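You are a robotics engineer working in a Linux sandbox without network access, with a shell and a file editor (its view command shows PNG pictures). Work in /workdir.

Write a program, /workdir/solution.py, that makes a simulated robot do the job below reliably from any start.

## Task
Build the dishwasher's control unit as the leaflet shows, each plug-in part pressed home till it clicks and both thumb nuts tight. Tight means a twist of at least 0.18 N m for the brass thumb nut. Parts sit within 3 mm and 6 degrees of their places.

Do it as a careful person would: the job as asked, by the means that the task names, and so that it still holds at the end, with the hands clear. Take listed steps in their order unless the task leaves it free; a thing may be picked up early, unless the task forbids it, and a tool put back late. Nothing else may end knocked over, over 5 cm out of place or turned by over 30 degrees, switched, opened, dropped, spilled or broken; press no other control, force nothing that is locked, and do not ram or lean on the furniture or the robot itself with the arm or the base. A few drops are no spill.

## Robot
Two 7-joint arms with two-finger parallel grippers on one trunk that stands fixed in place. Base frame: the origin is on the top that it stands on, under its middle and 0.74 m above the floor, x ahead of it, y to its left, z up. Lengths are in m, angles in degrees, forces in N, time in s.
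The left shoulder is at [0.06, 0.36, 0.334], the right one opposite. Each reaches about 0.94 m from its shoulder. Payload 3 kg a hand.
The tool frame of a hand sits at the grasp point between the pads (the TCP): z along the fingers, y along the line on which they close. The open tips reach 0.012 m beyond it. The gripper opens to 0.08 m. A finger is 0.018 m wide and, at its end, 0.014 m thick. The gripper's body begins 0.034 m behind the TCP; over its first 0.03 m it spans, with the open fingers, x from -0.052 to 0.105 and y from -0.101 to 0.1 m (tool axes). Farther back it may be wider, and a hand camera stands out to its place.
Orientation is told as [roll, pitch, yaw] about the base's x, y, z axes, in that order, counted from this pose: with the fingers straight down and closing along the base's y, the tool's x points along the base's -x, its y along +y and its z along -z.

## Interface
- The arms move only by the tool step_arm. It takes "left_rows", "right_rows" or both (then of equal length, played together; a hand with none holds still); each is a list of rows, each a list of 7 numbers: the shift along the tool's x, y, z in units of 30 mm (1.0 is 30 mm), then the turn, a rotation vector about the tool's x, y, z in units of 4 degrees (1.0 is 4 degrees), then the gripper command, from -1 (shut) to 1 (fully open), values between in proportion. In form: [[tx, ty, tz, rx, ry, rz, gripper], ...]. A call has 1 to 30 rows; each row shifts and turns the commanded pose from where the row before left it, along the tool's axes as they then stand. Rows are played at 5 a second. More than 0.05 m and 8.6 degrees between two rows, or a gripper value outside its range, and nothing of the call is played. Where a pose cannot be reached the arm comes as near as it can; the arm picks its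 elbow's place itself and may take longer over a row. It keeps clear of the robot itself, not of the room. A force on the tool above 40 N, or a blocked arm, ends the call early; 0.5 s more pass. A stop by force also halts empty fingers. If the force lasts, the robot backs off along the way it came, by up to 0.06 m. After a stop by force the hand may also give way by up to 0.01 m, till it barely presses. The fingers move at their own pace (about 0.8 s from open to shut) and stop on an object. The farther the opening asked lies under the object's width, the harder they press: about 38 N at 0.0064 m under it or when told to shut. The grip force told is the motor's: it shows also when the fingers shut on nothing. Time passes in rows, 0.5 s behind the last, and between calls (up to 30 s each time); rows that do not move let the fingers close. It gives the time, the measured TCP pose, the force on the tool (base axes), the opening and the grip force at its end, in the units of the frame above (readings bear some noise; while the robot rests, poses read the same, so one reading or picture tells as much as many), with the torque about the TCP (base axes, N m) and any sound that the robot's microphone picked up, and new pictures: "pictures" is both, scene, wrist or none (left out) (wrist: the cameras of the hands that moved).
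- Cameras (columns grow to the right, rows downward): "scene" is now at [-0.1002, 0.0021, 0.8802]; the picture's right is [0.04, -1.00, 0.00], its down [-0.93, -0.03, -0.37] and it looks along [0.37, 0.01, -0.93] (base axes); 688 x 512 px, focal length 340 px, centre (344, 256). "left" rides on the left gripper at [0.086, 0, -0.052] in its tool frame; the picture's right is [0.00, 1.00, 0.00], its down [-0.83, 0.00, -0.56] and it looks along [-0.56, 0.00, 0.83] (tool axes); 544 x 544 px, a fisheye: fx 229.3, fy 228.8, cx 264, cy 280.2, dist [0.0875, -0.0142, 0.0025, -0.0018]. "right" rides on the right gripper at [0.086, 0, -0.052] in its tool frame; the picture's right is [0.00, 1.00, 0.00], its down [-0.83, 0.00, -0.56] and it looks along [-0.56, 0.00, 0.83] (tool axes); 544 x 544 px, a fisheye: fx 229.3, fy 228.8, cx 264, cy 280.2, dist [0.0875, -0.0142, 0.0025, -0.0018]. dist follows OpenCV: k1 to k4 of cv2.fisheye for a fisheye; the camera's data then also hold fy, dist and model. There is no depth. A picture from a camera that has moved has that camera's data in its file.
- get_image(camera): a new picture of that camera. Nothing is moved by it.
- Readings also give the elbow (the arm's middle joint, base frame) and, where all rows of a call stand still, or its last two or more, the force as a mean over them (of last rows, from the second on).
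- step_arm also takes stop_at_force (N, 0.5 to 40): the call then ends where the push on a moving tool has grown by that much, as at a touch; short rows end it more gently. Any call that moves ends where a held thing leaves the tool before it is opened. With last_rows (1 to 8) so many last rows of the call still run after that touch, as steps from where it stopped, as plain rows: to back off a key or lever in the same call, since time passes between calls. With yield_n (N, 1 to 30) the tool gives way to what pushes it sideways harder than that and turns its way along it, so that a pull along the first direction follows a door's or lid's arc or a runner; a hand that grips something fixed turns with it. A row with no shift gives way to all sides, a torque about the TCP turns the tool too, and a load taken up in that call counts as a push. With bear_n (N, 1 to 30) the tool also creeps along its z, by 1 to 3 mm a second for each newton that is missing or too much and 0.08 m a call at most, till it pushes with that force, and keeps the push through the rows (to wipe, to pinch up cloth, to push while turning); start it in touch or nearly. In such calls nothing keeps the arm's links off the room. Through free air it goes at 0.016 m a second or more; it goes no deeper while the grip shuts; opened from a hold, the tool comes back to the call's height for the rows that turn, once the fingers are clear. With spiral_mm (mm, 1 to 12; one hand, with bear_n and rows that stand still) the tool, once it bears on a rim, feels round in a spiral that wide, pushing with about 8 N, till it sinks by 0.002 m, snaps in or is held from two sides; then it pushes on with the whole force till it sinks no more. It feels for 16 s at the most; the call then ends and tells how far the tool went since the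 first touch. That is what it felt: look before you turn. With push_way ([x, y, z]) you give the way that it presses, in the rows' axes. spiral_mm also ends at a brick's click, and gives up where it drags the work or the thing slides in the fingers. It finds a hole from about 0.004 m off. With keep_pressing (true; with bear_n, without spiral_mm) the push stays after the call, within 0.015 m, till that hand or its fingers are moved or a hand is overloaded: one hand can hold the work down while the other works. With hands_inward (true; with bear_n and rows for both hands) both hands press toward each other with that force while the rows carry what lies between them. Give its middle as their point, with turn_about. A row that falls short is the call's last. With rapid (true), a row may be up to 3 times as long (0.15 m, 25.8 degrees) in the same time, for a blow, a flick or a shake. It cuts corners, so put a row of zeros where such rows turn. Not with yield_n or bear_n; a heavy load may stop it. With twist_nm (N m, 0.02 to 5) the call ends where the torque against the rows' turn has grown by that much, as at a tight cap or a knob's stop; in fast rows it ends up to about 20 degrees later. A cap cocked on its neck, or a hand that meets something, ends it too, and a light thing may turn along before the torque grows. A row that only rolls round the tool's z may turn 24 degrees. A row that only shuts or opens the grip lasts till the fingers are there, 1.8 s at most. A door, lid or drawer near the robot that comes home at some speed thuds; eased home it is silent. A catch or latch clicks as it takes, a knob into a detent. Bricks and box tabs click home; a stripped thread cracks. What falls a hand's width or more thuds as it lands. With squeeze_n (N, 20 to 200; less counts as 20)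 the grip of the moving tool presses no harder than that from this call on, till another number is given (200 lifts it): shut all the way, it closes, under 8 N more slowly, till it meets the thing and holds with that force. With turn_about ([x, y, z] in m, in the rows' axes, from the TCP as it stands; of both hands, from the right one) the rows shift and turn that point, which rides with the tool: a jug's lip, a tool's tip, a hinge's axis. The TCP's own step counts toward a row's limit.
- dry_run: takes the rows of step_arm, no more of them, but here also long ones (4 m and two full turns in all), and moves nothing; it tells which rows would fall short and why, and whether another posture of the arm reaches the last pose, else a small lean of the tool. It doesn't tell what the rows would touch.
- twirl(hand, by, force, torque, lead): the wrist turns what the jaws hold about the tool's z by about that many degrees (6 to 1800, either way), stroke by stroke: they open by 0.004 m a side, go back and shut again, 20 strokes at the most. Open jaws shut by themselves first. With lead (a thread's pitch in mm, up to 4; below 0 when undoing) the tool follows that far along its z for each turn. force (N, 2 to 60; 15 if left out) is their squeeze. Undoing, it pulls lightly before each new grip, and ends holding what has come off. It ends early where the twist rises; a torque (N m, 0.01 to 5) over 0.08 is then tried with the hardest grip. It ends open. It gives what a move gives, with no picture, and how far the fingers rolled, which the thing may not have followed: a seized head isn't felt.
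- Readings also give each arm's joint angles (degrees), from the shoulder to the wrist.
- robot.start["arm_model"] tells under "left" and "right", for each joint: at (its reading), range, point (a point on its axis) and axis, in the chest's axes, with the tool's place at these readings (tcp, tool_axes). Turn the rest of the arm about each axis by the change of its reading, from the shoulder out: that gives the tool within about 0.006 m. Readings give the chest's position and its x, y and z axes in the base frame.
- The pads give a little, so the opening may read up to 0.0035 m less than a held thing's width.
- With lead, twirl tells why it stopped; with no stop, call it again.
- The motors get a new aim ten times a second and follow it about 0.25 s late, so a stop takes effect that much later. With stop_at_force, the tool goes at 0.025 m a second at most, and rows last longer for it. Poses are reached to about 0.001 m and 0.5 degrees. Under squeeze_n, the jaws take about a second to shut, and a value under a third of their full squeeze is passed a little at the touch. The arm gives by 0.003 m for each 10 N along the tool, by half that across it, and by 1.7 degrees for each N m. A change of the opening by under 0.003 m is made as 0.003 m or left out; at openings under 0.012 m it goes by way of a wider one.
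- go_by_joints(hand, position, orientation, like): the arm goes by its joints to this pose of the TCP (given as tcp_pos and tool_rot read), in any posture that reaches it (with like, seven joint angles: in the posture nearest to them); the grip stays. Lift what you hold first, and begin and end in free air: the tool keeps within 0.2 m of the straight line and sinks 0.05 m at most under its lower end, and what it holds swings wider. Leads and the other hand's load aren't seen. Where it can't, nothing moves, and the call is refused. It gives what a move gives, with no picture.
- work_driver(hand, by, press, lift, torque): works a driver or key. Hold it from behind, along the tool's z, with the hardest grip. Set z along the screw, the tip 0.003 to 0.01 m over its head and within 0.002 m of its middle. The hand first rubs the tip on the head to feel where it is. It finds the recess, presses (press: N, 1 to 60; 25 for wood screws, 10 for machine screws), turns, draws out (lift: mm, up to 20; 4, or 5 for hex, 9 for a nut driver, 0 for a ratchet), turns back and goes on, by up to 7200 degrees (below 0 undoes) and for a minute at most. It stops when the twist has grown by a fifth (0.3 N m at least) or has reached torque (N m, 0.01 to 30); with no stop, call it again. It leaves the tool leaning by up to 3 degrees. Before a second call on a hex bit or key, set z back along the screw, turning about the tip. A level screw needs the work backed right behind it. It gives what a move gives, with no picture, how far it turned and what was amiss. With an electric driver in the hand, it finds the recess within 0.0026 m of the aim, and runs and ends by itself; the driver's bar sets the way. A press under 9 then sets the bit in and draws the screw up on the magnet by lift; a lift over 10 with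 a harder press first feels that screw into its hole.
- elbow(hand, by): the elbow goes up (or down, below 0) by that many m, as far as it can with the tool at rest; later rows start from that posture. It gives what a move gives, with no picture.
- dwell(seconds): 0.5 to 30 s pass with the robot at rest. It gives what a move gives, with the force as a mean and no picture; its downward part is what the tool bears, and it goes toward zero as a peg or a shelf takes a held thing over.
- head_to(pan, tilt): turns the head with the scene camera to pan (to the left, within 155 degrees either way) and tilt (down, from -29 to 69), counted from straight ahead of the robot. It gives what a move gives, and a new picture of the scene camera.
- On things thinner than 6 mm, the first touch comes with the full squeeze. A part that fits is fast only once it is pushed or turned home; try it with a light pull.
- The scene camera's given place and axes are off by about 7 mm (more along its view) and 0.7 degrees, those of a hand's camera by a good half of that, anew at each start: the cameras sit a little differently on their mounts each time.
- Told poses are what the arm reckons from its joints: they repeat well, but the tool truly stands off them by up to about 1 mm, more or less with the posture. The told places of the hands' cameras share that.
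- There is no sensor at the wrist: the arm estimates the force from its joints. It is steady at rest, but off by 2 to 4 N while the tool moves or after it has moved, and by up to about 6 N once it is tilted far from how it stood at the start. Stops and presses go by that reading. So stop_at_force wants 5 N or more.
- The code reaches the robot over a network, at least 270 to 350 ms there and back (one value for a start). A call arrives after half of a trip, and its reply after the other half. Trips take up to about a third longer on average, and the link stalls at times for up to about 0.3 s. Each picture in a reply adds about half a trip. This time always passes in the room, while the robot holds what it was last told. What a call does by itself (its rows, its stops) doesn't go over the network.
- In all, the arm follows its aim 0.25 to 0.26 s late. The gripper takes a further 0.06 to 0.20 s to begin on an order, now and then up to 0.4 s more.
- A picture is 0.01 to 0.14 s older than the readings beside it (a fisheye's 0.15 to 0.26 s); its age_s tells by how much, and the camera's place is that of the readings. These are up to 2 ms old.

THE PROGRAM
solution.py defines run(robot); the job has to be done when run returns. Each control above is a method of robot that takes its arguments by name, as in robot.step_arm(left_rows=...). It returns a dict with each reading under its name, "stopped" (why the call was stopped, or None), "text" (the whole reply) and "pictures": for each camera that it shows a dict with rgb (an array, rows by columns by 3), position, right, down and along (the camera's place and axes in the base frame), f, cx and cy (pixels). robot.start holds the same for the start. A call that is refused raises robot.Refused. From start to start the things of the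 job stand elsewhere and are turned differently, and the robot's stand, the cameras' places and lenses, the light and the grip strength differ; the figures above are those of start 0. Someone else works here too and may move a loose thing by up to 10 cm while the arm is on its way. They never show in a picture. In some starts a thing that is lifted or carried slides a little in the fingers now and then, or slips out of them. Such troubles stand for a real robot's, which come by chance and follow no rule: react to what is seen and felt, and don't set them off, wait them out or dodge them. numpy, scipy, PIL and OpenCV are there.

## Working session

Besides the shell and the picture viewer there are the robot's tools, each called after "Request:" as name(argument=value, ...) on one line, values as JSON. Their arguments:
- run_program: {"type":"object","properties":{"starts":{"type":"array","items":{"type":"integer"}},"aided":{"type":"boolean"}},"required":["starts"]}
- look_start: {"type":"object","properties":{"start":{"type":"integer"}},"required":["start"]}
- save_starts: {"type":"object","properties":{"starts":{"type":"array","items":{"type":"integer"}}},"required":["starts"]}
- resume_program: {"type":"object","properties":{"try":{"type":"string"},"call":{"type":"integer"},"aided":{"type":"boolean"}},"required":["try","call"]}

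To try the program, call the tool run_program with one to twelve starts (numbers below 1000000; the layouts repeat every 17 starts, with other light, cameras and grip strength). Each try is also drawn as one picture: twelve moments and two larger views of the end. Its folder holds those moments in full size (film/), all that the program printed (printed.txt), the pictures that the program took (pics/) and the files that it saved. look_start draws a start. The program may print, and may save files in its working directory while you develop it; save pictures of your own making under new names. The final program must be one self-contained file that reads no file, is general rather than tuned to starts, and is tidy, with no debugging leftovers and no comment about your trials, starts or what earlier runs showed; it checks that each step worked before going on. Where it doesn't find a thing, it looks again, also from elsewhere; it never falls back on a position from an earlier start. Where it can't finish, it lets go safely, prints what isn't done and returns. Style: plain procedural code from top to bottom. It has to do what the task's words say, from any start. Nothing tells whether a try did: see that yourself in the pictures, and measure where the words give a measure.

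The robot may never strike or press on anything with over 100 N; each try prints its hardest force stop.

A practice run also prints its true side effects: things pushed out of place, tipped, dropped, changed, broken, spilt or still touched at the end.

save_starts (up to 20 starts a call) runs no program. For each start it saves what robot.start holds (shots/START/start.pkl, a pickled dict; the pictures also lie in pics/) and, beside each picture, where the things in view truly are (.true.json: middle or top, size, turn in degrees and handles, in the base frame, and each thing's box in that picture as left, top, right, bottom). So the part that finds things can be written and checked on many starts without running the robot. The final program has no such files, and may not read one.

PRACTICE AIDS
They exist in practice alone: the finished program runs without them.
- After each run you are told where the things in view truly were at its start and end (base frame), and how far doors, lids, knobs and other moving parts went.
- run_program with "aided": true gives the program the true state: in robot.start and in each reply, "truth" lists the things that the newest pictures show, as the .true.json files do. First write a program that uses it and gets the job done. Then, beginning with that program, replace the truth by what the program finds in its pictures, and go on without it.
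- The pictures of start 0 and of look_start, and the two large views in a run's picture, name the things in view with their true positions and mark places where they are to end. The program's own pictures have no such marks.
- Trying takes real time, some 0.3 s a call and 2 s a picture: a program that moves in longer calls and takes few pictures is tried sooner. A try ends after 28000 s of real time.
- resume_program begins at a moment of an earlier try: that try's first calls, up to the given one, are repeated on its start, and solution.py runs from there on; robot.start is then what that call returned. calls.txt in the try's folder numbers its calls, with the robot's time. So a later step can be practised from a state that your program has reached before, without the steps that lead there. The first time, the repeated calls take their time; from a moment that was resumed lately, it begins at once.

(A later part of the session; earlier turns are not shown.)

```bash
cd /workdir; cat src/10_geometry.py src/20_robot.py src/30_things.py
```

```text
"""Builds the dishwasher's control unit: plug-in parts, spacers, splash guard and thumb nuts.

The hand cameras find the things by fitting their outlines. Each part is moved with grasps that a
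collision model picks; parts that lie on a side are first stood up on the table.
Lengths are in m and angles in degrees. A pose is a place p and a rotation matrix R.
"""
import collections
import heapq
import itertools

import cv2
import numpy as np
from scipy.optimize import least_squares, linear_sum_assignment
from scipy.spatial.transform import Rotation

MM = 0.001
EYE = np.eye(3)
UP = np.array([0.0, 0.0, 1.0])
HANDS = ("left", "right")
OTHER = {"left": "right", "right": "left"}


# ---------------------------------------------------------------- geometry

def turn(axis, angle):
    """Rotation matrices about the x (0), y (1) or z (2) axis."""
    a = np.radians(np.asarray(angle, float))
    i, j = (axis + 1) % 3, (axis + 2) % 3
    m = np.zeros(a.shape + (3, 3))
    m[..., axis, axis] = 1
    m[..., i, i] = m[..., j, j] = np.cos(a)
    m[..., j, i], m[..., i, j] = np.sin(a), -np.sin(a)
    return m


def spin(vector):
    return Rotation.from_rotvec(vector, degrees=True).as_matrix()


def spin_of(R):
    return Rotation.from_matrix(R).as_rotvec(degrees=True)


def norm(v):
    return np.sqrt(np.einsum("...i,...i->...", v, v))


def apply(R, v):
    return (R @ np.asarray(v, float)[..., None])[..., 0]


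def heading(v):
    return np.degrees(np.arctan2(v[1], v[0]))


def lattice(*axes):
    return np.stack(np.meshgrid(*axes, indexing="ij"), -1).reshape(-1, len(axes))


def solid(centre, half=(0, 0, 0), radius=0.0, R=EYE):
    """A box with rounded surroundings, given in mm, as one row of 16 numbers."""
    return np.r_[np.multiply(centre, MM), np.multiply(half, MM), np.ravel(R), radius * MM]


def axes_of(solids):
    return solids[..., 6:15].reshape(solids.shape[:-1] + (3, 3))


def placed(solids, p, R):
    """The solids carried to one pose or to many."""
    p, R = np.asarray(p)[..., None, :], np.asarray(R)[..., None, :, :]
    centres = p + apply(R, solids[:, :3])
    out = np.array(np.broadcast_to(solids, centres.shape[:-1] + (16,)))
    out[..., :3] = centres
    out[..., 6:15] = (R @ axes_of(solids)).reshape(R.shape[:-3] + (len(solids), 9))
    return out


def swollen(solids, by):
    return solids + by * np.eye(16)[15]


def lowest(solids):
    return (solids[..., 2] - (abs(axes_of(solids)[..., 2, :]) * solids[..., 3:6]).sum(-1) - solids[..., 15]).min(-1)


def in_frames(points, solids):
    """Each point in the frame of each solid: points by solids by 3."""
    A = axes_of(solids)
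    local = points @ A.transpose(1, 0, 2).reshape(3, -1)
    return local.reshape(len(points), len(solids), 3) - np.einsum("ni,nij->nj", solids[:, :3], A)


def distances(points, solids):
    """Distance from each point to each solid."""
    return norm(np.maximum(abs(in_frames(points, solids)) - solids[:, 3:6], 0)) - solids[:, 15]


def separation(a, b):
    """The widest gap along any separating axis of boxes that are paired row by row."""
    C = axes_of(a).transpose(0, 2, 1) @ axes_of(b)
    t = np.einsum("ni,nij->nj", b[:, :3] - a[:, :3], axes_of(a))
    ha, hb, D = a[:, 3:6], b[:, 3:6], abs(C)
    u, v = [1, 2, 0], [2, 0, 1]
    faces_a = abs(t) - ha - apply(D, hb)
    faces_b = abs(np.einsum("ni,nij->nj", t, C)) - hb - np.einsum("ni,nij->nj", ha, D)
    edges = (abs(t[:, v, None] * C[:, u] - t[:, u, None] * C[:, v]) - ha[:, u, None] * D[:, v]
             - ha[:, v, None] * D[:, u] - hb[:, None, u] * D[:, :, v] - hb[:, None, v] * D[:, :, u] - 1e-5)
    edges /= np.sqrt(np.maximum(1 - C * C, 1e-6))
    return np.maximum(np.maximum(faces_a, faces_b).max(1), edges.max((1, 2))) - a[:, 15] - b[:, 15]


def clearance(movers, fixed):
    """The least gap between each set of moving solids and the fixed ones; exact only when small."""
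    a = movers.reshape(-1, 16)
    size = norm(a[:, 3:6])
    gaps = distances(a[:, :3], fixed) - (size + a[:, 15])[:, None]
    i, j = np.nonzero((gaps < 0.03) & (size > 0)[:, None])
    if len(i):
        b = fixed[j]
        local = np.einsum("ni,nij->nj", b[:, :3] - a[i, :3], axes_of(a[i]))
        from_b = norm(np.maximum(abs(local) - a[i, 3:6], 0)) - norm(b[:, 3:6]) - a[i, 15] - b[:, 15]
        gaps[i, j] = np.maximum(gaps[i, j], np.maximum(from_b, separation(a[i], b)))
    return gaps.min(1, initial=1.0).reshape(movers.shape[:-1]).min(-1)


def hidden(eye, points, solids):
    """Which points lie behind or in one of the solids, seen from the eye."""
    start = in_frames(eye[None], solids)
    way = in_frames(points, solids) - start
    way[abs(way) < 1e-9] = 1e-9
    half = solids[:, 3:6] + 0.85 * solids[:, 15:]
    t0, t1 = (-half - start) / way, (half - start) / way
    enter, leave = np.minimum(t0, t1).max(2), np.maximum(t0, t1).min(2)
    return ((enter < leave) & (enter > 0) & (enter < 1)).any(1)


# ---------------------------------------------------------------- the robot's shape and kinematics

SHOULDER = {"left": np.array([0.06, 0.36, 0.334]), "right": np.array([0.06, -0.36, 0.334])}
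SIGN = {"left": np.array([-1.0, 1, -1, 1, -1, 1, -1]), "right": np.ones(7)}
LOW = np.array([-164.0, -90, -164, 6, -164, -25, -209])
HIGH = np.array([164.0, 90, 164, 173, 164, 141, 119])
UPPER_ARM = np.array([0.0825, 0, 0.316])
FOREARM = np.array([-0.0825, 0, 0.384])
WRIST = np.array([-0.088, 0, 0.207])
DOWNWARD = np.diag([-1.0, 1.0, -1.0])
CAMERA_AT = np.array([0.0865, 0, -0.052])
CAMERA_DIP = 55.7
FULL_OPENING = 0.08

# Balls round the right arm's links, by the joint that carries them; the left arm is its mirror image.
LINKS = {
    0: [solid((0, -72, 0), radius=62), solid((0, -35, -70), radius=58)],
    1: [solid((0, 72, 0), radius=62), solid((0, 30, 70), radius=60), solid((0, 0, 150), radius=62)],
    2: [solid((-75, 5, -85), radius=62), solid((0, 58, 0), radius=60)],
    3: [solid((0, -58, 0), radius=60), solid((-70, -5, 75), radius=62)],
    4: [solid((0, 0, -235), radius=60), solid((0, 50, -165), radius=46), solid((0, 82, -90), radius=42),
        solid((0, 78, 0), radius=58)],
    5: [solid((0, 8, 0), radius=56), solid((-88, 0, -22), radius=58), solid((-88, 0, 35), radius=50)],
    6: [solid((0, 0, -125), radius=50), solid((-42, -42, -125), radius=32)],
}
MIRROR = {"left": np.r_[1, -1, np.ones(14)], "right": np.ones(16)}
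PALM_BALLS = np.array([solid((0, y, -70), radius=38) for y in (-70, 70)] + [solid((93, 0, -64), radius=24)])
PALM = np.array([
    solid((0, 0, -55), (18, 100, 20), 2.5), solid((0, 0, -85), (22, 97, 17), 2.5),
    solid((0, 0, -97), (31, 31, 9), 2), solid((-36, 0, -62), (16, 18, 16), 2),
    solid((93, 0, -64), (12, 15, 12), 2.5, turn(1, 34)), solid((56, 0, -81), (30, 5, 4), 2, turn(1, -22))])
MAST = np.array(
    [solid((0, 0, 26), (43, 17, 24), 2, turn(2, yaw)) for yaw in (0, 45, 90, 135)]
    + [solid((0, 0, 65), (26, 26, 15), 6), solid((-14, 0, 93), (89, 25, 5), 3), solid((-78, 0, 106), (12, 12, 4), 14),
       solid((-82, 0, 500), (13, 13, 400), 8, turn(1, -11.5))])
FEET = np.array([part for y in (360, -360) for part in (
    solid((58, y, 72), (0.01, 0.01, 55), 76), solid((60, y, 240), (0.01, 0.01, 70), 60),
    solid((-45, y, 30), (55, 50, 25), 35))])
STAND = np.r_[MAST, FEET]
TABLE = np.array([solid((0, 0, -500), (3000, 3000, 500))])
FENCE = np.array([solid((x, 0, 0), (500, 3000, 3000)) for x in (-900, 1400)]
                 + [solid((0, y, 0), (3000, 500, 3000)) for y in (-1500, 1500)])


def tool(yaw, tilt=0.0):
    """The tool pointing down, turned by yaw; a positive tilt raises its camera side."""
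    return turn(2, yaw) @ turn(1, tilt) @ DOWNWARD


def fingers(opening):
    """The fingers' solids in the tool frame."""
    y = opening / MM / 2
    return np.array([part for s in (-1, 1) for part in (
        solid((0, s * (y + 7.3), 3), (8.8, 7.3, 9), 0.3),
        solid((0, s * (y + 17), -12), (9, 3, 10), 0.5, turn(0, s * 33)),
        solid((0, s * (y + 17), -28), (10, 9, 8), 0.5))])


def frames(hand, joints):
    """Place and rotation of each link; the last is the tool's pose."""
    q = np.asarray(joints, float) * SIGN[hand]
    R = [turn(2, q[..., 0])]
    for i in range(1, 7):
        R.append(R[-1] @ turn(1 if i % 2 else 2, q[..., i]))
    shoulder = np.broadcast_to(SHOULDER[hand], q.shape[:-1] + (3,))
    elbow = shoulder + R[2] @ UPPER_ARM
    wrist = elbow + R[3] @ FOREARM
    return list(zip((shoulder, shoulder, elbow, elbow, wrist, wrist, wrist + R[5] @ WRIST), R))


def arm_solids(hand, joints, first=0):
    poses = frames(hand, joints)
    return np.concatenate([placed(LINKS[i] * MIRROR[hand], *poses[i]) for i in range(first, 7)], -2)


def folding(hand, joints):
    """The gap between the arm's own shoulder and its wrist or hand."""
    balls = np.concatenate([arm_solids(hand, joints), placed(PALM_BALLS, *frames(hand, joints)[6])], -2)
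    wrist, shoulder = balls[..., 9:, None, :], balls[..., None, :5, :]
    return (norm(wrist[..., :3] - shoulder[..., :3]) - wrist[..., 15] - shoulder[..., 15]).min((-2, -1))


def postures(hand, p, R):
    """All joint angles that give this tool pose, in small steps of the last joint."""
    q7 = np.tile(np.arange(LOW[6] + 5, HIGH[6] - 4, 2.0) * SIGN[hand][6], 4)
    wrist_side, shoulder_side = np.repeat([[1, -1, 1, -1], [1, 1, -1, -1]], len(q7) // 4, 1)
    R6 = R @ turn(2, -q7)
    v = SHOULDER[hand] - p + R6 @ WRIST
    c = (norm(v) ** 2 - UPPER_ARM @ UPPER_ARM - FOREARM @ FOREARM) / (2 * norm(UPPER_ARM) * norm(FOREARM))
    q4 = np.degrees(np.arccos(np.clip(c, -1, 1))) + heading(UPPER_ARM[::-2]) - heading(FOREARM[::-2])
    v4, v6 = -(turn(1, -q4) @ UPPER_ARM + FOREARM), np.einsum("nji,nj->ni", R6, v)
    k = v4[:, 2] / np.hypot(v6[:, 0], v6[:, 2])
    q6 = np.degrees(np.arctan2(-v6[:, 0], v6[:, 2]) + wrist_side * np.arccos(np.clip(k, -1, 1)))
    q5 = heading(v4.T) - heading(apply(turn(1, q6), v6).T)
    R3 = R6 @ turn(1, -q6) @ turn(2, -q5) @ turn(1, -q4)
    q1 = heading(shoulder_side * R3[:, :, 2].T)
    q2 = shoulder_side * np.degrees(np.arccos(np.clip(R3[:, 2, 2], -1, 1)))
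    q3 = heading(shoulder_side * np.array([-R3[:, 2, 0], R3[:, 2, 1]]))
    middle = (LOW + HIGH) / 2
    q = (np.stack([q1, q2, q3, q4, q5, q6, q7], 1) * SIGN[hand] - middle + 180) % 360 - 180 + middle
    return q[(abs(c) < 1) & (abs(k) < 1) & ((q > LOW + 4) & (q < HIGH - 4)).all(1) & (q[:, 3] > 42)]


def strain(q):
    """How awkward postures are: near a joint's limit, twisted or stretched."""
    room = np.minimum(q - LOW, HIGH - q) / [1, 1, 1, 0.6, 1, 1, 1]
    return ((np.maximum(25 - room, 0) ** 2).sum(-1) / 80 + (q[..., 2] / 70) ** 2 + (q[..., 4] / 80) ** 2
            + (q[..., 0] / 130) ** 2 + (np.maximum(75 - q[..., 3], 0) / 20) ** 2)


# ---------------------------------------------------------------- the things of the job

# What tells a part's top: the colour at the places "on" against that at "off" (mm to either side of its
# middle, "proud" of its face), weighed so that it comes to about 1 for the top and 0 for a plain face.
DISC = dict(on=(4, 5), off=(9.3,), proud=0, gain=(0.3, 0.3, 0.3), base=0)
LID = dict(on=(0, 4), off=(22, 26), proud=0, gain=(0.05, 2.05, -1.95), base=1.1)
LABEL = dict(on=(0, 2, 3.5), off=(10, 13), proud=0, gain=(1.2, 1.2, 1.2), base=0)
WHITE_PRINT = dict(on=(3, 4, 5), off=(9.5, 10.5), proud=0, gain=(0.7, 0.7, 0.7), base=0)
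DARK_PRINT = dict(on=(3.5, 4.5, 5.5), off=(0, 10), proud=0, gain=(-7, 0, 0), base=0)
THIN_NUMBER = dict(on=(0.6, 1.8, 9.8), off=(5.5, 6.5), proud=0, gain=(-4, -4, 0), base=0)
BOLD_NUMBER = dict(on=(0.6, 1.8), off=(5.5, 6.5), proud=0, gain=(-5, 0, 0), base=0)
LOOP = dict(on=(0, 2, 4), off=(13, 15), proud=6.5, gain=(2.5, -2.5, 0), base=0)

# size: the body in mm, with z along the way it is plugged in; seats: where it goes on the board, in mm;
# tint: red less green, blue less green and brightness against the table, as logarithms.
KINDS = {
    "buzzer": dict(size=(22, 22, 20), round=True, seats=[(36, 52)], mark=DISC, tint=(0.04, 0.02, -0.4)),
    "capacitor": dict(size=(28, 28, 43.6), round=True, seats=[(-18, 52)], mark=LID, tint=(0.29, 0.76, -0.45)),
    "program module": dict(size=(15.6, 42, 32), round=False, seats=[(88, 50)], mark=LABEL, tint=(0, 0.06, 0.3)),
    "small relay": dict(size=(19.6, 27.4, 26), round=False, seats=[(-76, 0), (-28, 0), (20, 0)], mark=WHITE_PRINT,
                        tint=(0.02, 0.05, -1.15)),
    "heater relay": dict(size=(28, 32, 30), round=False, seats=[(78, 0)], mark=DARK_PRINT, tint=(0.65, -0.62, -0.2)),
    "yellow fuse": dict(size=(12.6, 27.6, 24.4), round=False, seats=[(-36, -50)], mark=THIN_NUMBER,
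                        tint=(0.15, -0.97, 0.3)),
    "red fuse": dict(size=(12.6, 27.6, 24.4), round=False, seats=[(-80, -50)], mark=BOLD_NUMBER,
                     tint=(1.5, -0.1, -0.55)),
    "blue jumper": dict(size=(14.8, 22.8, 21.8), round=False, seats=[(74, -50)], mark=LOOP, tint=(-0.55, 0.75, -0.3)),
    "white jumper": dict(size=(14.8, 22.8, 21.8), round=False, seats=[(26, -50)], mark=LOOP, tint=(0.05, 0, 0.65)),
    "spacer": dict(size=(17.6, 17.6, 52), round=True, seats=[(-127, 0), (127, 0)], mark=None, tint=(0.02, 0, 0.25)),
    "guard": dict(size=(51, 12, 21), round=False, seats=[(0, 0)], mark=None, tint=(0, 0.05, -1.1)),
    "thumb nut": dict(size=(25.6, 25.6, 12.6), round=True, seats=[(-127, 0), (127, 0)], mark=None,
                      tint=(0.33, -0.68, -0.75)),
}
BOARD_TOP = 12 * MM
RIM_TOP = 20 * MM
STUD_TOP = 84 * MM
PLATE = np.array([280, 80, 3]) * MM
LEVELS = {"guard": 67 * MM, "thumb nut": 67 * MM}
BOARD = np.array([
    solid((0, 0, 5), (142, 85, 5), 1), solid((0, 0, 10), (115, 80, 9.5)),
    solid((-82, 52, 31), (24, 10, 20), 1), solid((-82, 52, 30.5), (10.5, 17, 9.5), 4.5),
    solid((-127, 0, 42), (0.01, 0.01, 39), 3.5), solid((127, 0, 42), (0.01, 0.01, 39), 3.5)])
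LEAFLET_SLOPE = 60.0
LEAFLET_SIZE = np.array([303, 422]) * MM
LEAFLET = np.array([
    solid((78, 0, 132), (152, 211, 3), 6, turn(1, -LEAFLET_SLOPE)), solid((135, 0, 55), (55, 200, 55), 6),
    solid((100, 0, 0), (98, 210, 4), 3)])
BENCH_AIR = np.array([solid((500, 0, 130), (340, 700, 140))])

world = {}


def size_of(kind):
    return np.array(KINDS[kind]["size"]) * MM


def extent(kind, R):
    """How far the body of a part that is turned in this way extends along each axis."""
    size = size_of(kind)
    return size[0] * norm(R[:, :2]) + size[2] * abs(R[:, 2]) if KINDS[kind]["round"] else abs(R) @ size


def shape_of(kind, margin=1.0):
    """A thing's solids about the middle of its body; the guard's body is its handle."""
    half = np.array(KINDS[kind]["size"]) / 2
    shape = [solid((0, 0, 0), half, margin)]
    if KINDS[kind]["round"]:
        shape = [solid((0, 0, 0), half * [1, 0.38, 1], margin, turn(2, yaw)) for yaw in (0, 45, 90, 135)]
    if KINDS[kind]["mark"] is LOOP:
        shape.append(solid((0, 0, half[2] + 4), (1.5, 8, 4), margin))
    if kind == "guard":
        shape.append(solid((0, 0, -half[2] - PLATE[2] / MM / 2), PLATE / MM / 2, margin))
    return np.array(shape)


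def flat_pose(spot):
    """The pose of something that stands on the table at (x, y, yaw)."""
    return np.array([spot[0], spot[1], 0.0]), turn(2, spot[2])


def on_board(points):
    p, R = flat_pose(world["board"])
    return p + np.asarray(points, float) @ R.T


def furnishings():
    """The solids of the board and the leaflet; while they are unknown, all the room they may take."""
    if world["leaflet"] is None:
        return BENCH_AIR
    return np.r_[placed(LEAFLET, *flat_pose(world["leaflet"])), placed(BOARD, *flat_pose(world["board"]))]


def seat_pose(kind, seat):
    """Where the middle of a fitted part belongs, and the board's rotation."""
    level = LEVELS.get(kind, BOARD_TOP) + size_of(kind)[2] / 2
    return on_board([seat[0] * MM, seat[1] * MM, level]), turn(2, world["board"][2])


def screens():
    """The large fixed things that may hide something from a camera."""
    return STAND if world["leaflet"] is None else np.r_[STAND, furnishings()[:2]]


def part_solids(skip=None):
    shapes = [placed(shape_of(part["kind"], part["margin"]), part["p"], part["R"]) for part in world["parts"]
              if part is not skip and part["state"] in ("loose", "astray", "fitted")]
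    return np.concatenate(shapes + [np.zeros((0, 16))])
```

```bash
cd /workdir; cat src/40_motion.py src/50_pictures.py
```

```text
# ---------------------------------------------------------------- moving

PARKED = np.array([-55.0, -15, 0, 125, 0, 70, -55])
CREEP_STEP = 0.0012
LIFTS = (0.015, 0.04, 0.07, 0.11, 0.17)


class Dropped(Exception):
    """The part that a hand carried has slipped out of its fingers."""


class Stuck(Exception):
    """The job can't be carried on safely."""


def command(control, **arguments):
    """Calls one of the robot's controls and keeps its readings."""
    reply = getattr(world["robot"], control)(**arguments)
    world["told"].update({name: value for name, value in reply.items() if name != "pictures"})
    return reply


def check_load(hand):
    if world["load"][hand] and (opening(hand) < 0.007 or "left the tool" in str(world["told"]["stopped"])):
        raise Dropped


def joints(hand):
    return np.array(world["told"][hand + "_joint angles"])


def tcp(hand):
    told = world["told"]
    R = Rotation.from_euler("xyz", told[hand + "_tool_rot"], degrees=True).as_matrix() @ DOWNWARD
    return np.array(told[hand + "_tcp_pos"]), R


def opening(hand):
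    return world["told"][hand + "_grip_width"]


def loads():
    """The solids of what the hands hold."""
    held = [placed(placed(shape_of(load[0]), *load[1:]), *tcp(hand)) for hand, load in world["load"].items() if load]
    return np.concatenate(held + [TABLE[:0]])


def opaque_parts():
    """The solids of the parts, but for the guard's clear plate."""
    solids = np.r_[part_solids(), loads()]
    return solids[solids[:, 3] < 0.1]


def hand_solids(width, load=None):
    """The hand in the tool frame, with the part that it holds as (kind, p, R)."""
    shape = np.r_[PALM, fingers(width)]
    return shape if load is None else np.r_[shape, placed(shape_of(load[0]), load[1], load[2])]


def whole_arm(hand, q):
    return np.r_[arm_solids(hand, q), placed(hand_solids(FULL_OPENING), *frames(hand, q)[6])]


def surroundings(hand, skip=None, other=None):
    """All that this arm must keep clear of, with the other arm parked unless its joints are given.

    The arms' controller stays well away from the robot's feet and from the other arm."""
    arm = whole_arm(OTHER[hand], PARKED if other is None else other)
    shoulder = solid(SHOULDER[hand] / MM, radius=105)
    return np.r_[TABLE, FENCE, MAST, swollen(np.r_[FEET, arm], 0.027), [shoulder], furnishings(), part_solids(skip)]


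def stance(hand, p, R, fixed, near=None, within=28):
    """The best posture for a tool pose and its cost, or None; with near, the one next to that."""
    q = postures(hand, p, R)
    if near is None:
        q = q[np.argsort(strain(q))[:24]]
    else:
        change = abs(q - near) * [0.45, 1, 0.45, 1, 1, 1, 1]
        q = q[[i for i in np.argsort(norm(change))[:3] if change[i].max() < within]]
    if not len(q):
        return None
    gap = np.minimum(clearance(arm_solids(hand, q, 2), fixed), folding(hand, q) - 0.018)
    cost = strain(q) + np.maximum(0.03 - gap, 0) * 80 + 1000 * (gap < 0.004)
    return (q[cost.argmin()], cost.min()) if cost.min() < 1000 else None


def swing_is_free(hand, qa, qb, shape, fixed):
    """Whether the arm can go straight from one posture to another by its joints.

    It has to stay above anything unknown on the table, and away from what is known, as far as its ends allow."""
    q = np.linspace(qa, qb, 4 + int(abs(qb - qa).max() / 2.5))
    p, R = frames(hand, q)[6]
    line = np.linspace(p[0], p[-1], len(q))
    if norm(p - line).max() > 0.17 or p[:, 2].min() < min(p[0, 2], p[-1, 2]) - 0.035:
        return False
    movers = np.concatenate([arm_solids(hand, q, 2), placed(shape, p, R)], 1)

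    def is_kept(gap, usual):
        wanted = np.minimum(gap[0] + 0.1 * norm(p - p[0]), gap[-1] + 0.1 * norm(p - p[-1])) - 0.002
        return bool((gap >= np.minimum(wanted, usual)).all())

    return (is_kept(lowest(movers), 0.058) and is_kept(folding(hand, q), 0.018)
            and is_kept(clearance(movers, fixed[1:]), 0.018))


def waypoints(hand, start, goal, fixed):
    """Postures by way of which the arm can mostly get from start to goal."""
    stops = []
    for q in (start, goal):
        p, R = frames(hand, q)[6]
        for shift in (0.05 * UP, 0.14 * UP, -0.1 * R[:, 2], 0.3 * UP):
            found = stance(hand, p + shift, R, fixed, q, 90)
            stops += [found[0]] if found else []
        easy = np.array([np.clip(q[0], -40, 60), -10, 0, 115, 0, 75, np.clip(q[6], -180, 90)])
        stops += [easy, (q + easy) / 2, (q + easy) / 2 + [0, -10, 0, -20, 0, 0, 0], q + [0, 0, 0, -25, 0, 0, 0]]
    middle = (start + goal) / 2
    stops += [middle, middle + [0, -15, 0, -10, 0, 0, 0], middle + [0, -30, 0, -20, 0, 0, 0]]
    return np.array(stops + [[q1, -10, 0, 115, 0, 75, middle[6]] for q1 in (-30, 10, 45)])


def low_waypoints(hand, start, goal, fixed):
    """Postures between start and goal in which the tool stays low: on the straight line, or drawn in from it."""
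    between = np.linspace(start, goal, 7)
    p, R = frames(hand, between)[6]
    line = np.linspace(p[0], p[-1], 7)
    inward = np.array([0.28, 0, 0]) - line * [1, 1, 0]
    found = [stance(hand, line[i] + share * inward[i] + lift * UP, R[i], fixed, between[i], 70)
             for i in range(7) for share in (0, 0.35)[:2 - i % 2] for lift in LIFTS]
    return np.reshape([stop[0] for stop in found if stop], (-1, 7))


def detours(hand, start, goal, is_roomy, is_open):
    """The postures of a winding way from start to goal, found by growing random trees from both; maybe none."""
    random, trees = np.random.default_rng(1), ([[start]], [[goal]])
    places = [[frames(hand, q)[6][0]] for q in (start, goal)]
    ceiling = max(places[0][0][2], places[1][0][2]) + 0.25
    for i in range(1600):
        tree, other = trees[i % 2], trees[1 - i % 2]
        target = places[random.integers(2)][0] + random.normal(size=3) * [0.2, 0.2, 0.08] + 0.08 * UP
        chain = tree[norm(places[i % 2] - target).argmin()]
        p, R = frames(hand, chain[-1])[6]
        p = p + (target - p) * min(1, random.uniform(0.03, 0.12) / norm(target - p))
        near = chain[-1] + np.clip(other[0][0] - chain[-1], -10, 10) + random.normal(size=7) * 8
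        q = postures(hand, p, spin(random.normal(size=3) * [8, 8, 20]) @ R if i % 3 else frames(hand, near)[6][1])
        if not len(q) or p[2] > ceiling:
            continue
        q = q[norm(q - near).argmin()]
        if is_roomy(q) and is_open(chain[-1], q):
            tree.append(chain + [q])
            places[i % 2].append(p)
            nearest = min(other, key=lambda chain: norm(chain[-1] - q))
            if is_open(q, nearest[-1]):
                return np.array(tree[-1][1:] + nearest[1:])
    return np.zeros((0, 7))


def efforts(hand, nodes, low):
    """The cost of the swing between any two postures: its time, and if it is to stay low, its height as well."""
    ends = np.broadcast_arrays(nodes[:, None], nodes)
    heights = frames(hand, np.linspace(*ends, 5))[6][0][..., 2] if low else np.zeros(1)
    return (50 + abs(ends[0] - ends[1]).max(-1)) * (1 + np.maximum(heights - 0.1, 0).mean(0) / 0.02)


def chain_through(nodes, costs, is_open):
    """The cheapest chain of open swings from the first node to the second, or None."""
    ahead = costs[:, 1] * (np.arange(len(nodes)) != 1)
    for _ in range(3):
        ahead = np.minimum(ahead, (costs + ahead).min(1))
    reached, queue = set(), [(0.0, 0.0, [0])]
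    for _ in range(3000):
        while queue and queue[0][2][-1] in reached:
            heapq.heappop(queue)
        if not queue:
            break
        _, spent, chain = heapq.heappop(queue)
        last = chain[-1]
        if last and not is_open(nodes[chain[-2]], nodes[last]):
            continue
        if last == 1:
            return nodes[chain]
        reached.add(last)
        for i in set(range(len(nodes))) - reached:
            heapq.heappush(queue, (spent + costs[last, i] + 1.3 * ahead[i], spent + costs[last, i], chain + [i]))
    return None


def route(hand, start, goal, shape, fixed, refused=(), low=False):
    """The postures after the start on a free way to the goal, or None."""
    def is_open(qa, qb):
        tried = any(abs(np.r_[qa - a, qb - b]).max() < 4 or abs(np.r_[qa - b, qb - a]).max() < 4 for a, b in refused)
        return not tried and swing_is_free(hand, qa, qb, shape, fixed)

    def room(q):
        movers = np.concatenate([arm_solids(hand, q, 2), placed(shape, *frames(hand, q)[6])], -2)
        return np.minimum(np.minimum(clearance(movers, fixed), lowest(movers) - 0.04), folding(hand, q) - 0.018)

    def chain_by(*stops):
        nodes = np.concatenate([ends, *stops])
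        return chain_through(nodes, efforts(hand, nodes, low), is_open)

    if not low and is_open(start, goal):
        return [goal]
    ends = np.array([start, goal])
    stops = np.clip(waypoints(hand, start, goal, fixed), LOW + 5, HIGH - 5)
    stops = stops[room(stops) > 0.012]
    if low:
        lower_stops = np.r_[ends, low_waypoints(hand, start, goal, fixed)]
        stops = np.r_[stops, lower_stops[2:][room(lower_stops)[2:] > 0.017]]
    if frames(hand, goal)[6][0][2] < frames(hand, start)[6][0][2]:
        ends = ends[::-1]
    chain = chain_by(stops)
    if chain is None:
        least, most = np.clip(room(ends).min() - 0.001, 0.004, 0.012), max(5, strain(ends).max() + 1)
        winding = detours(hand, start, goal, lambda q: strain(q) < most and room(q) > least, is_open)
        chain = chain_by(winding, stops) if len(winding) else None
    return None if chain is None else list(chain if (chain[0] == start).all() else chain[::-1])[1:]


def go_straight(hand, q):
    """Moves the joints straight to a posture. Tells whether the arm got there; None if it was refused."""
    p, R = frames(hand, q)[6]
    angles = Rotation.from_matrix(R @ DOWNWARD).as_euler("xyz", degrees=True)
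    try:
        command("go_by_joints", hand=hand, position=p.tolist(), orientation=angles.tolist(), like=q.tolist())
    except world["robot"].Refused:
        return None
    arrived = bool(norm(tcp(hand)[0] - p) < 0.004)
    world["aim"][hand] = world["in_air"][hand] = (p, R) if arrived else tcp(hand)
    check_load(hand)
    return arrived


def has_bumped(hand):
    told = world["told"]
    return "force" in str(told["stopped"]) or norm(np.array(told[hand + "_force"])) > 15


def swing(hand, goal):
    """Takes the arm to a posture through free air, low if it carries a part. Tells whether it got there.

    If it meets something on the way, it goes back and the board is looked for anew."""
    refused = []
    for _ in range(5):
        chain = route(hand, joints(hand), goal, hand_solids(opening(hand), world["load"][hand]),
                      surroundings(hand, other=joints(OTHER[hand])), refused, bool(world["load"][hand]))
        if chain is None or sum((q == goal).all() for _, q in refused) == 3:
            return False
        for q in chain:
            before = joints(hand)
            arrived = go_straight(hand, q)
            if arrived is not None and has_bumped(hand):
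                note("bumped")
                go_straight(hand, before)
                world.update(bumps=world["bumps"] + 1, board_doubted=True)
                if world["bumps"] > 3:
                    raise Stuck("the arm keeps meeting something that it doesn't see")
                return False
            if not arrived:
                refused.append((joints(hand), q))
                break
        else:
            return True
    return False


def park(hand):
    return abs(joints(hand) - PARKED).max() < 12 or swing(hand, PARKED)


def travel(hand, goal):
    """Parks the other arm and takes this one to a posture."""
    world["active"] = hand
    park(OTHER[hand])
    return swing(hand, goal)


def glide(hand, p=None, R=None, width=None, step=0.025, creep=0.0, rests=0, **options):
    """Moves the tool along a straight line, over the last stretch of length creep very slowly.

    The fingers are told to go to that width. Gives the reply."""
    p0, R0 = world["aim"][hand]
    p, R = p0 if p is None else p, R0 if R is None else R
    if width is not None:
        world["grip"][hand] = float(np.clip(2 * width / FULL_OPENING - 1, -1, 1))
    twist, length = spin_of(R0.T @ R), norm(p - p0) + 1e-9
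    slow = np.linspace(max(1 - creep / length, 0), 1, 1 + int(np.ceil(min(creep, length) / CREEP_STEP)))
    n = int(np.clip(np.ceil(slow[0] * max(length / step, norm(twist) / 6)), 1, 31 - rests - len(slow)))
    shares = np.r_[np.linspace(0, slow[0], n + 1), slow[1:], np.ones(rests)]
    rows = [[*((R0 @ spin(twist * done)).T @ (p - p0) * more / 0.03), *(twist * more / 4), world["grip"][hand]]
            for done, more in zip(shares, np.diff(shares))]
    reply = command("step_arm", **{hand + "_rows": np.array(rows, float).tolist()}, **options)
    arrived = not reply["stopped"] and "bear_n" not in options and norm(tcp(hand)[0] - p) < 0.003
    world["aim"][hand] = (p, R) if arrived else tcp(hand)
    check_load(hand)
    return reply


def set_fingers(hand, width):
    """Opens or shuts the fingers, and repeats the order till they follow it. Tells whether they did."""
    for attempt in range(5):
        force = glide(hand, width=width and width - 0.0005 * (attempt % 2))[hand + "_grip_force"]
        if abs(opening(hand) - width) < 0.0035 or (width == 0 and force > 10):
            return True
        note("fingers lag", opening(hand), force)
    return False


def viewpoint(target, distances_, dips, yaws, hands=HANDS, liking=None):
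    """A hand and posture from which a camera sees the target well, or None."""
    options = []
    for hand in hands:
        fixed = surroundings(hand)
        views = lattice(distances_, dips, yaws)
        R = tool(views[:, 2], views[:, 1] - CAMERA_DIP)
        eyes = target - views[:, :1] * apply(turn(2, views[:, 2]) @ turn(1, views[:, 1]), [1, 0, 0])
        p = eyes - R @ CAMERA_AT
        shape = hand_solids(FULL_OPENING, world["load"][hand])
        free = clearance(placed(shape, p, R), fixed) > 0.015
        cost = (views[:, 0] - distances_[0]) * 30 + abs(views[:, 1] - dips[0]) / 12
        cost = cost + (0 if liking is None else liking(eyes)) + (hand != world["active"])
        bound = np.inf
        for i in np.flatnonzero(free)[np.argsort(cost[free])]:
            if cost[i] > bound:
                break
            found = stance(hand, p[i], R[i], fixed)
            if found and not hidden(eyes[i], target[None] + 0.012 * UP, screens())[0]:
                total = cost[i] + found[1] / 2 + abs(found[0] - joints(hand)).max() / 90
                options.append((total, len(options), hand, found[0]))
                bound = min(bound, total - 0.5)
    return [option[2:] for option in sorted(options)]


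# ---------------------------------------------------------------- pictures

LENS_RADIUS = 262
MASK_STEP = 4


def take_picture(hand):
    """A picture of a hand's camera, with the robot's shape at that moment."""
    shot = world["robot"].get_image(camera=hand)["pictures"][hand]
    return picture_from(shot, hand, {side: joints(side) for side in HANDS}, opening(hand))


def picture_from(shot, hand, postures_, width):
    u, _, vt = np.linalg.svd(np.array([shot["right"], shot["down"], shot["along"]]).T)
    arms = np.r_[arm_solids(hand, postures_[hand])[:-5], whole_arm(OTHER[hand], postures_[OTHER[hand]])]
    own = placed(np.r_[PALM[:2], fingers(width)], *frames(hand, postures_[hand])[6])
    light = np.log(cv2.GaussianBlur(np.asarray(shot["rgb"], np.float32), (0, 0), 0.6) + 8)
    return dict(hand=hand, joints=postures_[hand], robot=np.r_[arms, own], light=light,
                place=np.array(shot["position"]), axes=u @ vt, focus=np.array([shot["f"], shot["fy"]]),
                centre=np.array([shot["cx"], shot["cy"]]), lens=np.r_[shot["dist"][::-1], 1.0])


def camera(picture, mount=None):
    """The camera's place and axes, corrected for how it sits on its mount (mm and degrees)."""
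    mount = world["mount"][picture["hand"]] if mount is None else mount
    return picture["place"] + picture["axes"] @ mount[:3] * MM, picture["axes"] @ spin(mount[3:])


def project(picture, points, mount=None):
    eye, axes = camera(picture, mount)
    v = (points - eye) @ axes
    r = np.hypot(v[..., 0], v[..., 1]) + 1e-12
    angle = np.minimum(np.arctan2(r, v[..., 2]), 1.6)
    scale = angle * np.polyval(picture["lens"], angle * angle) / r
    return picture["centre"] + picture["focus"] * v[..., :2] * scale[..., None]


def sample(image, pixels):
    """The image's values at pixels given in an array of any shape."""
    flat = pixels.reshape(-1, 2).astype(np.float32)
    rows = np.resize(flat, (len(flat) // 512 + 1, 512, 2))
    values = cv2.remap(image, rows, None, cv2.INTER_LINEAR).reshape((-1,) + image.shape[2:])
    return values[:len(flat)].reshape(pixels.shape[:-1] + image.shape[2:])


def open_view(picture):
    """An image that is 1 where neither the robot nor the leaflet hides the table."""
    if picture.get("screens") != len(screens()):
        height, width = picture["light"].shape[:2]
        pixels = lattice(np.arange(1.5, height, MASK_STEP), np.arange(1.5, width, MASK_STEP))[:, ::-1]
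        v = (pixels - picture["centre"]) / picture["focus"]
        angles = np.linspace(0, 1.6, 200)
        angle = np.interp(norm(v), angles * np.polyval(picture["lens"], angles * angles), angles)
        eye, axes = camera(picture)
        rays = np.c_[v * (np.sin(angle) / norm(v))[:, None], np.cos(angle)] @ axes.T
        ends = eye + rays * ((eye[2] - 0.005) / np.maximum(-rays[:, 2], 0.1))[:, None]
        free = ~hidden(eye, ends, np.r_[picture["robot"], screens()])
        free &= norm(pixels - np.array([width, height]) / 2) < LENS_RADIUS
        free = cv2.erode(free.reshape(height // MASK_STEP, -1).astype(np.float32), np.ones((3, 3)))
        picture.update(open=cv2.resize(free, (width, height)), screens=len(screens()))
    return picture["open"]


def sees(picture, points):
    return sample(open_view(picture), project(picture, points)) > 0.5


def blur(image, sigma):
    return cv2.GaussianBlur(image, (0, 0), sigma)


def weighted_median(values, weights):
    """Along the first axis."""
    order = values.argsort(0)
    total = np.take_along_axis(np.broadcast_to(weights, values.shape), order, 0).cumsum(0)
    middle = (total < total[-1] / 2).sum(0, keepdims=True)
    return np.take_along_axis(values, np.take_along_axis(order, middle, 0), 0)[0]


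def best_of(score, start, steps, rounds):
    """Climbs from start to the best nearby values, in steps that shrink."""
    offsets = lattice(*[[0, -1, 1] if step else [0] for step in steps]) * steps
    best, shrunk = np.array(start, float), 0
    for _ in range(4 * rounds):
        scores = score(best + offsets / 2 ** shrunk)
        best = best + offsets[scores.argmax()] / 2 ** shrunk
        shrunk += scores.argmax() == 0
        if shrunk == rounds:
            break
    return best, scores.max()


def spread(spots, points):
    """Points of a thing's own frame in the base frame, for each of its spots (x, y, yaw)."""
    return points @ turn(2, spots[:, 2]).transpose(0, 2, 1) + (spots * [1, 1, 0])[:, None]
```

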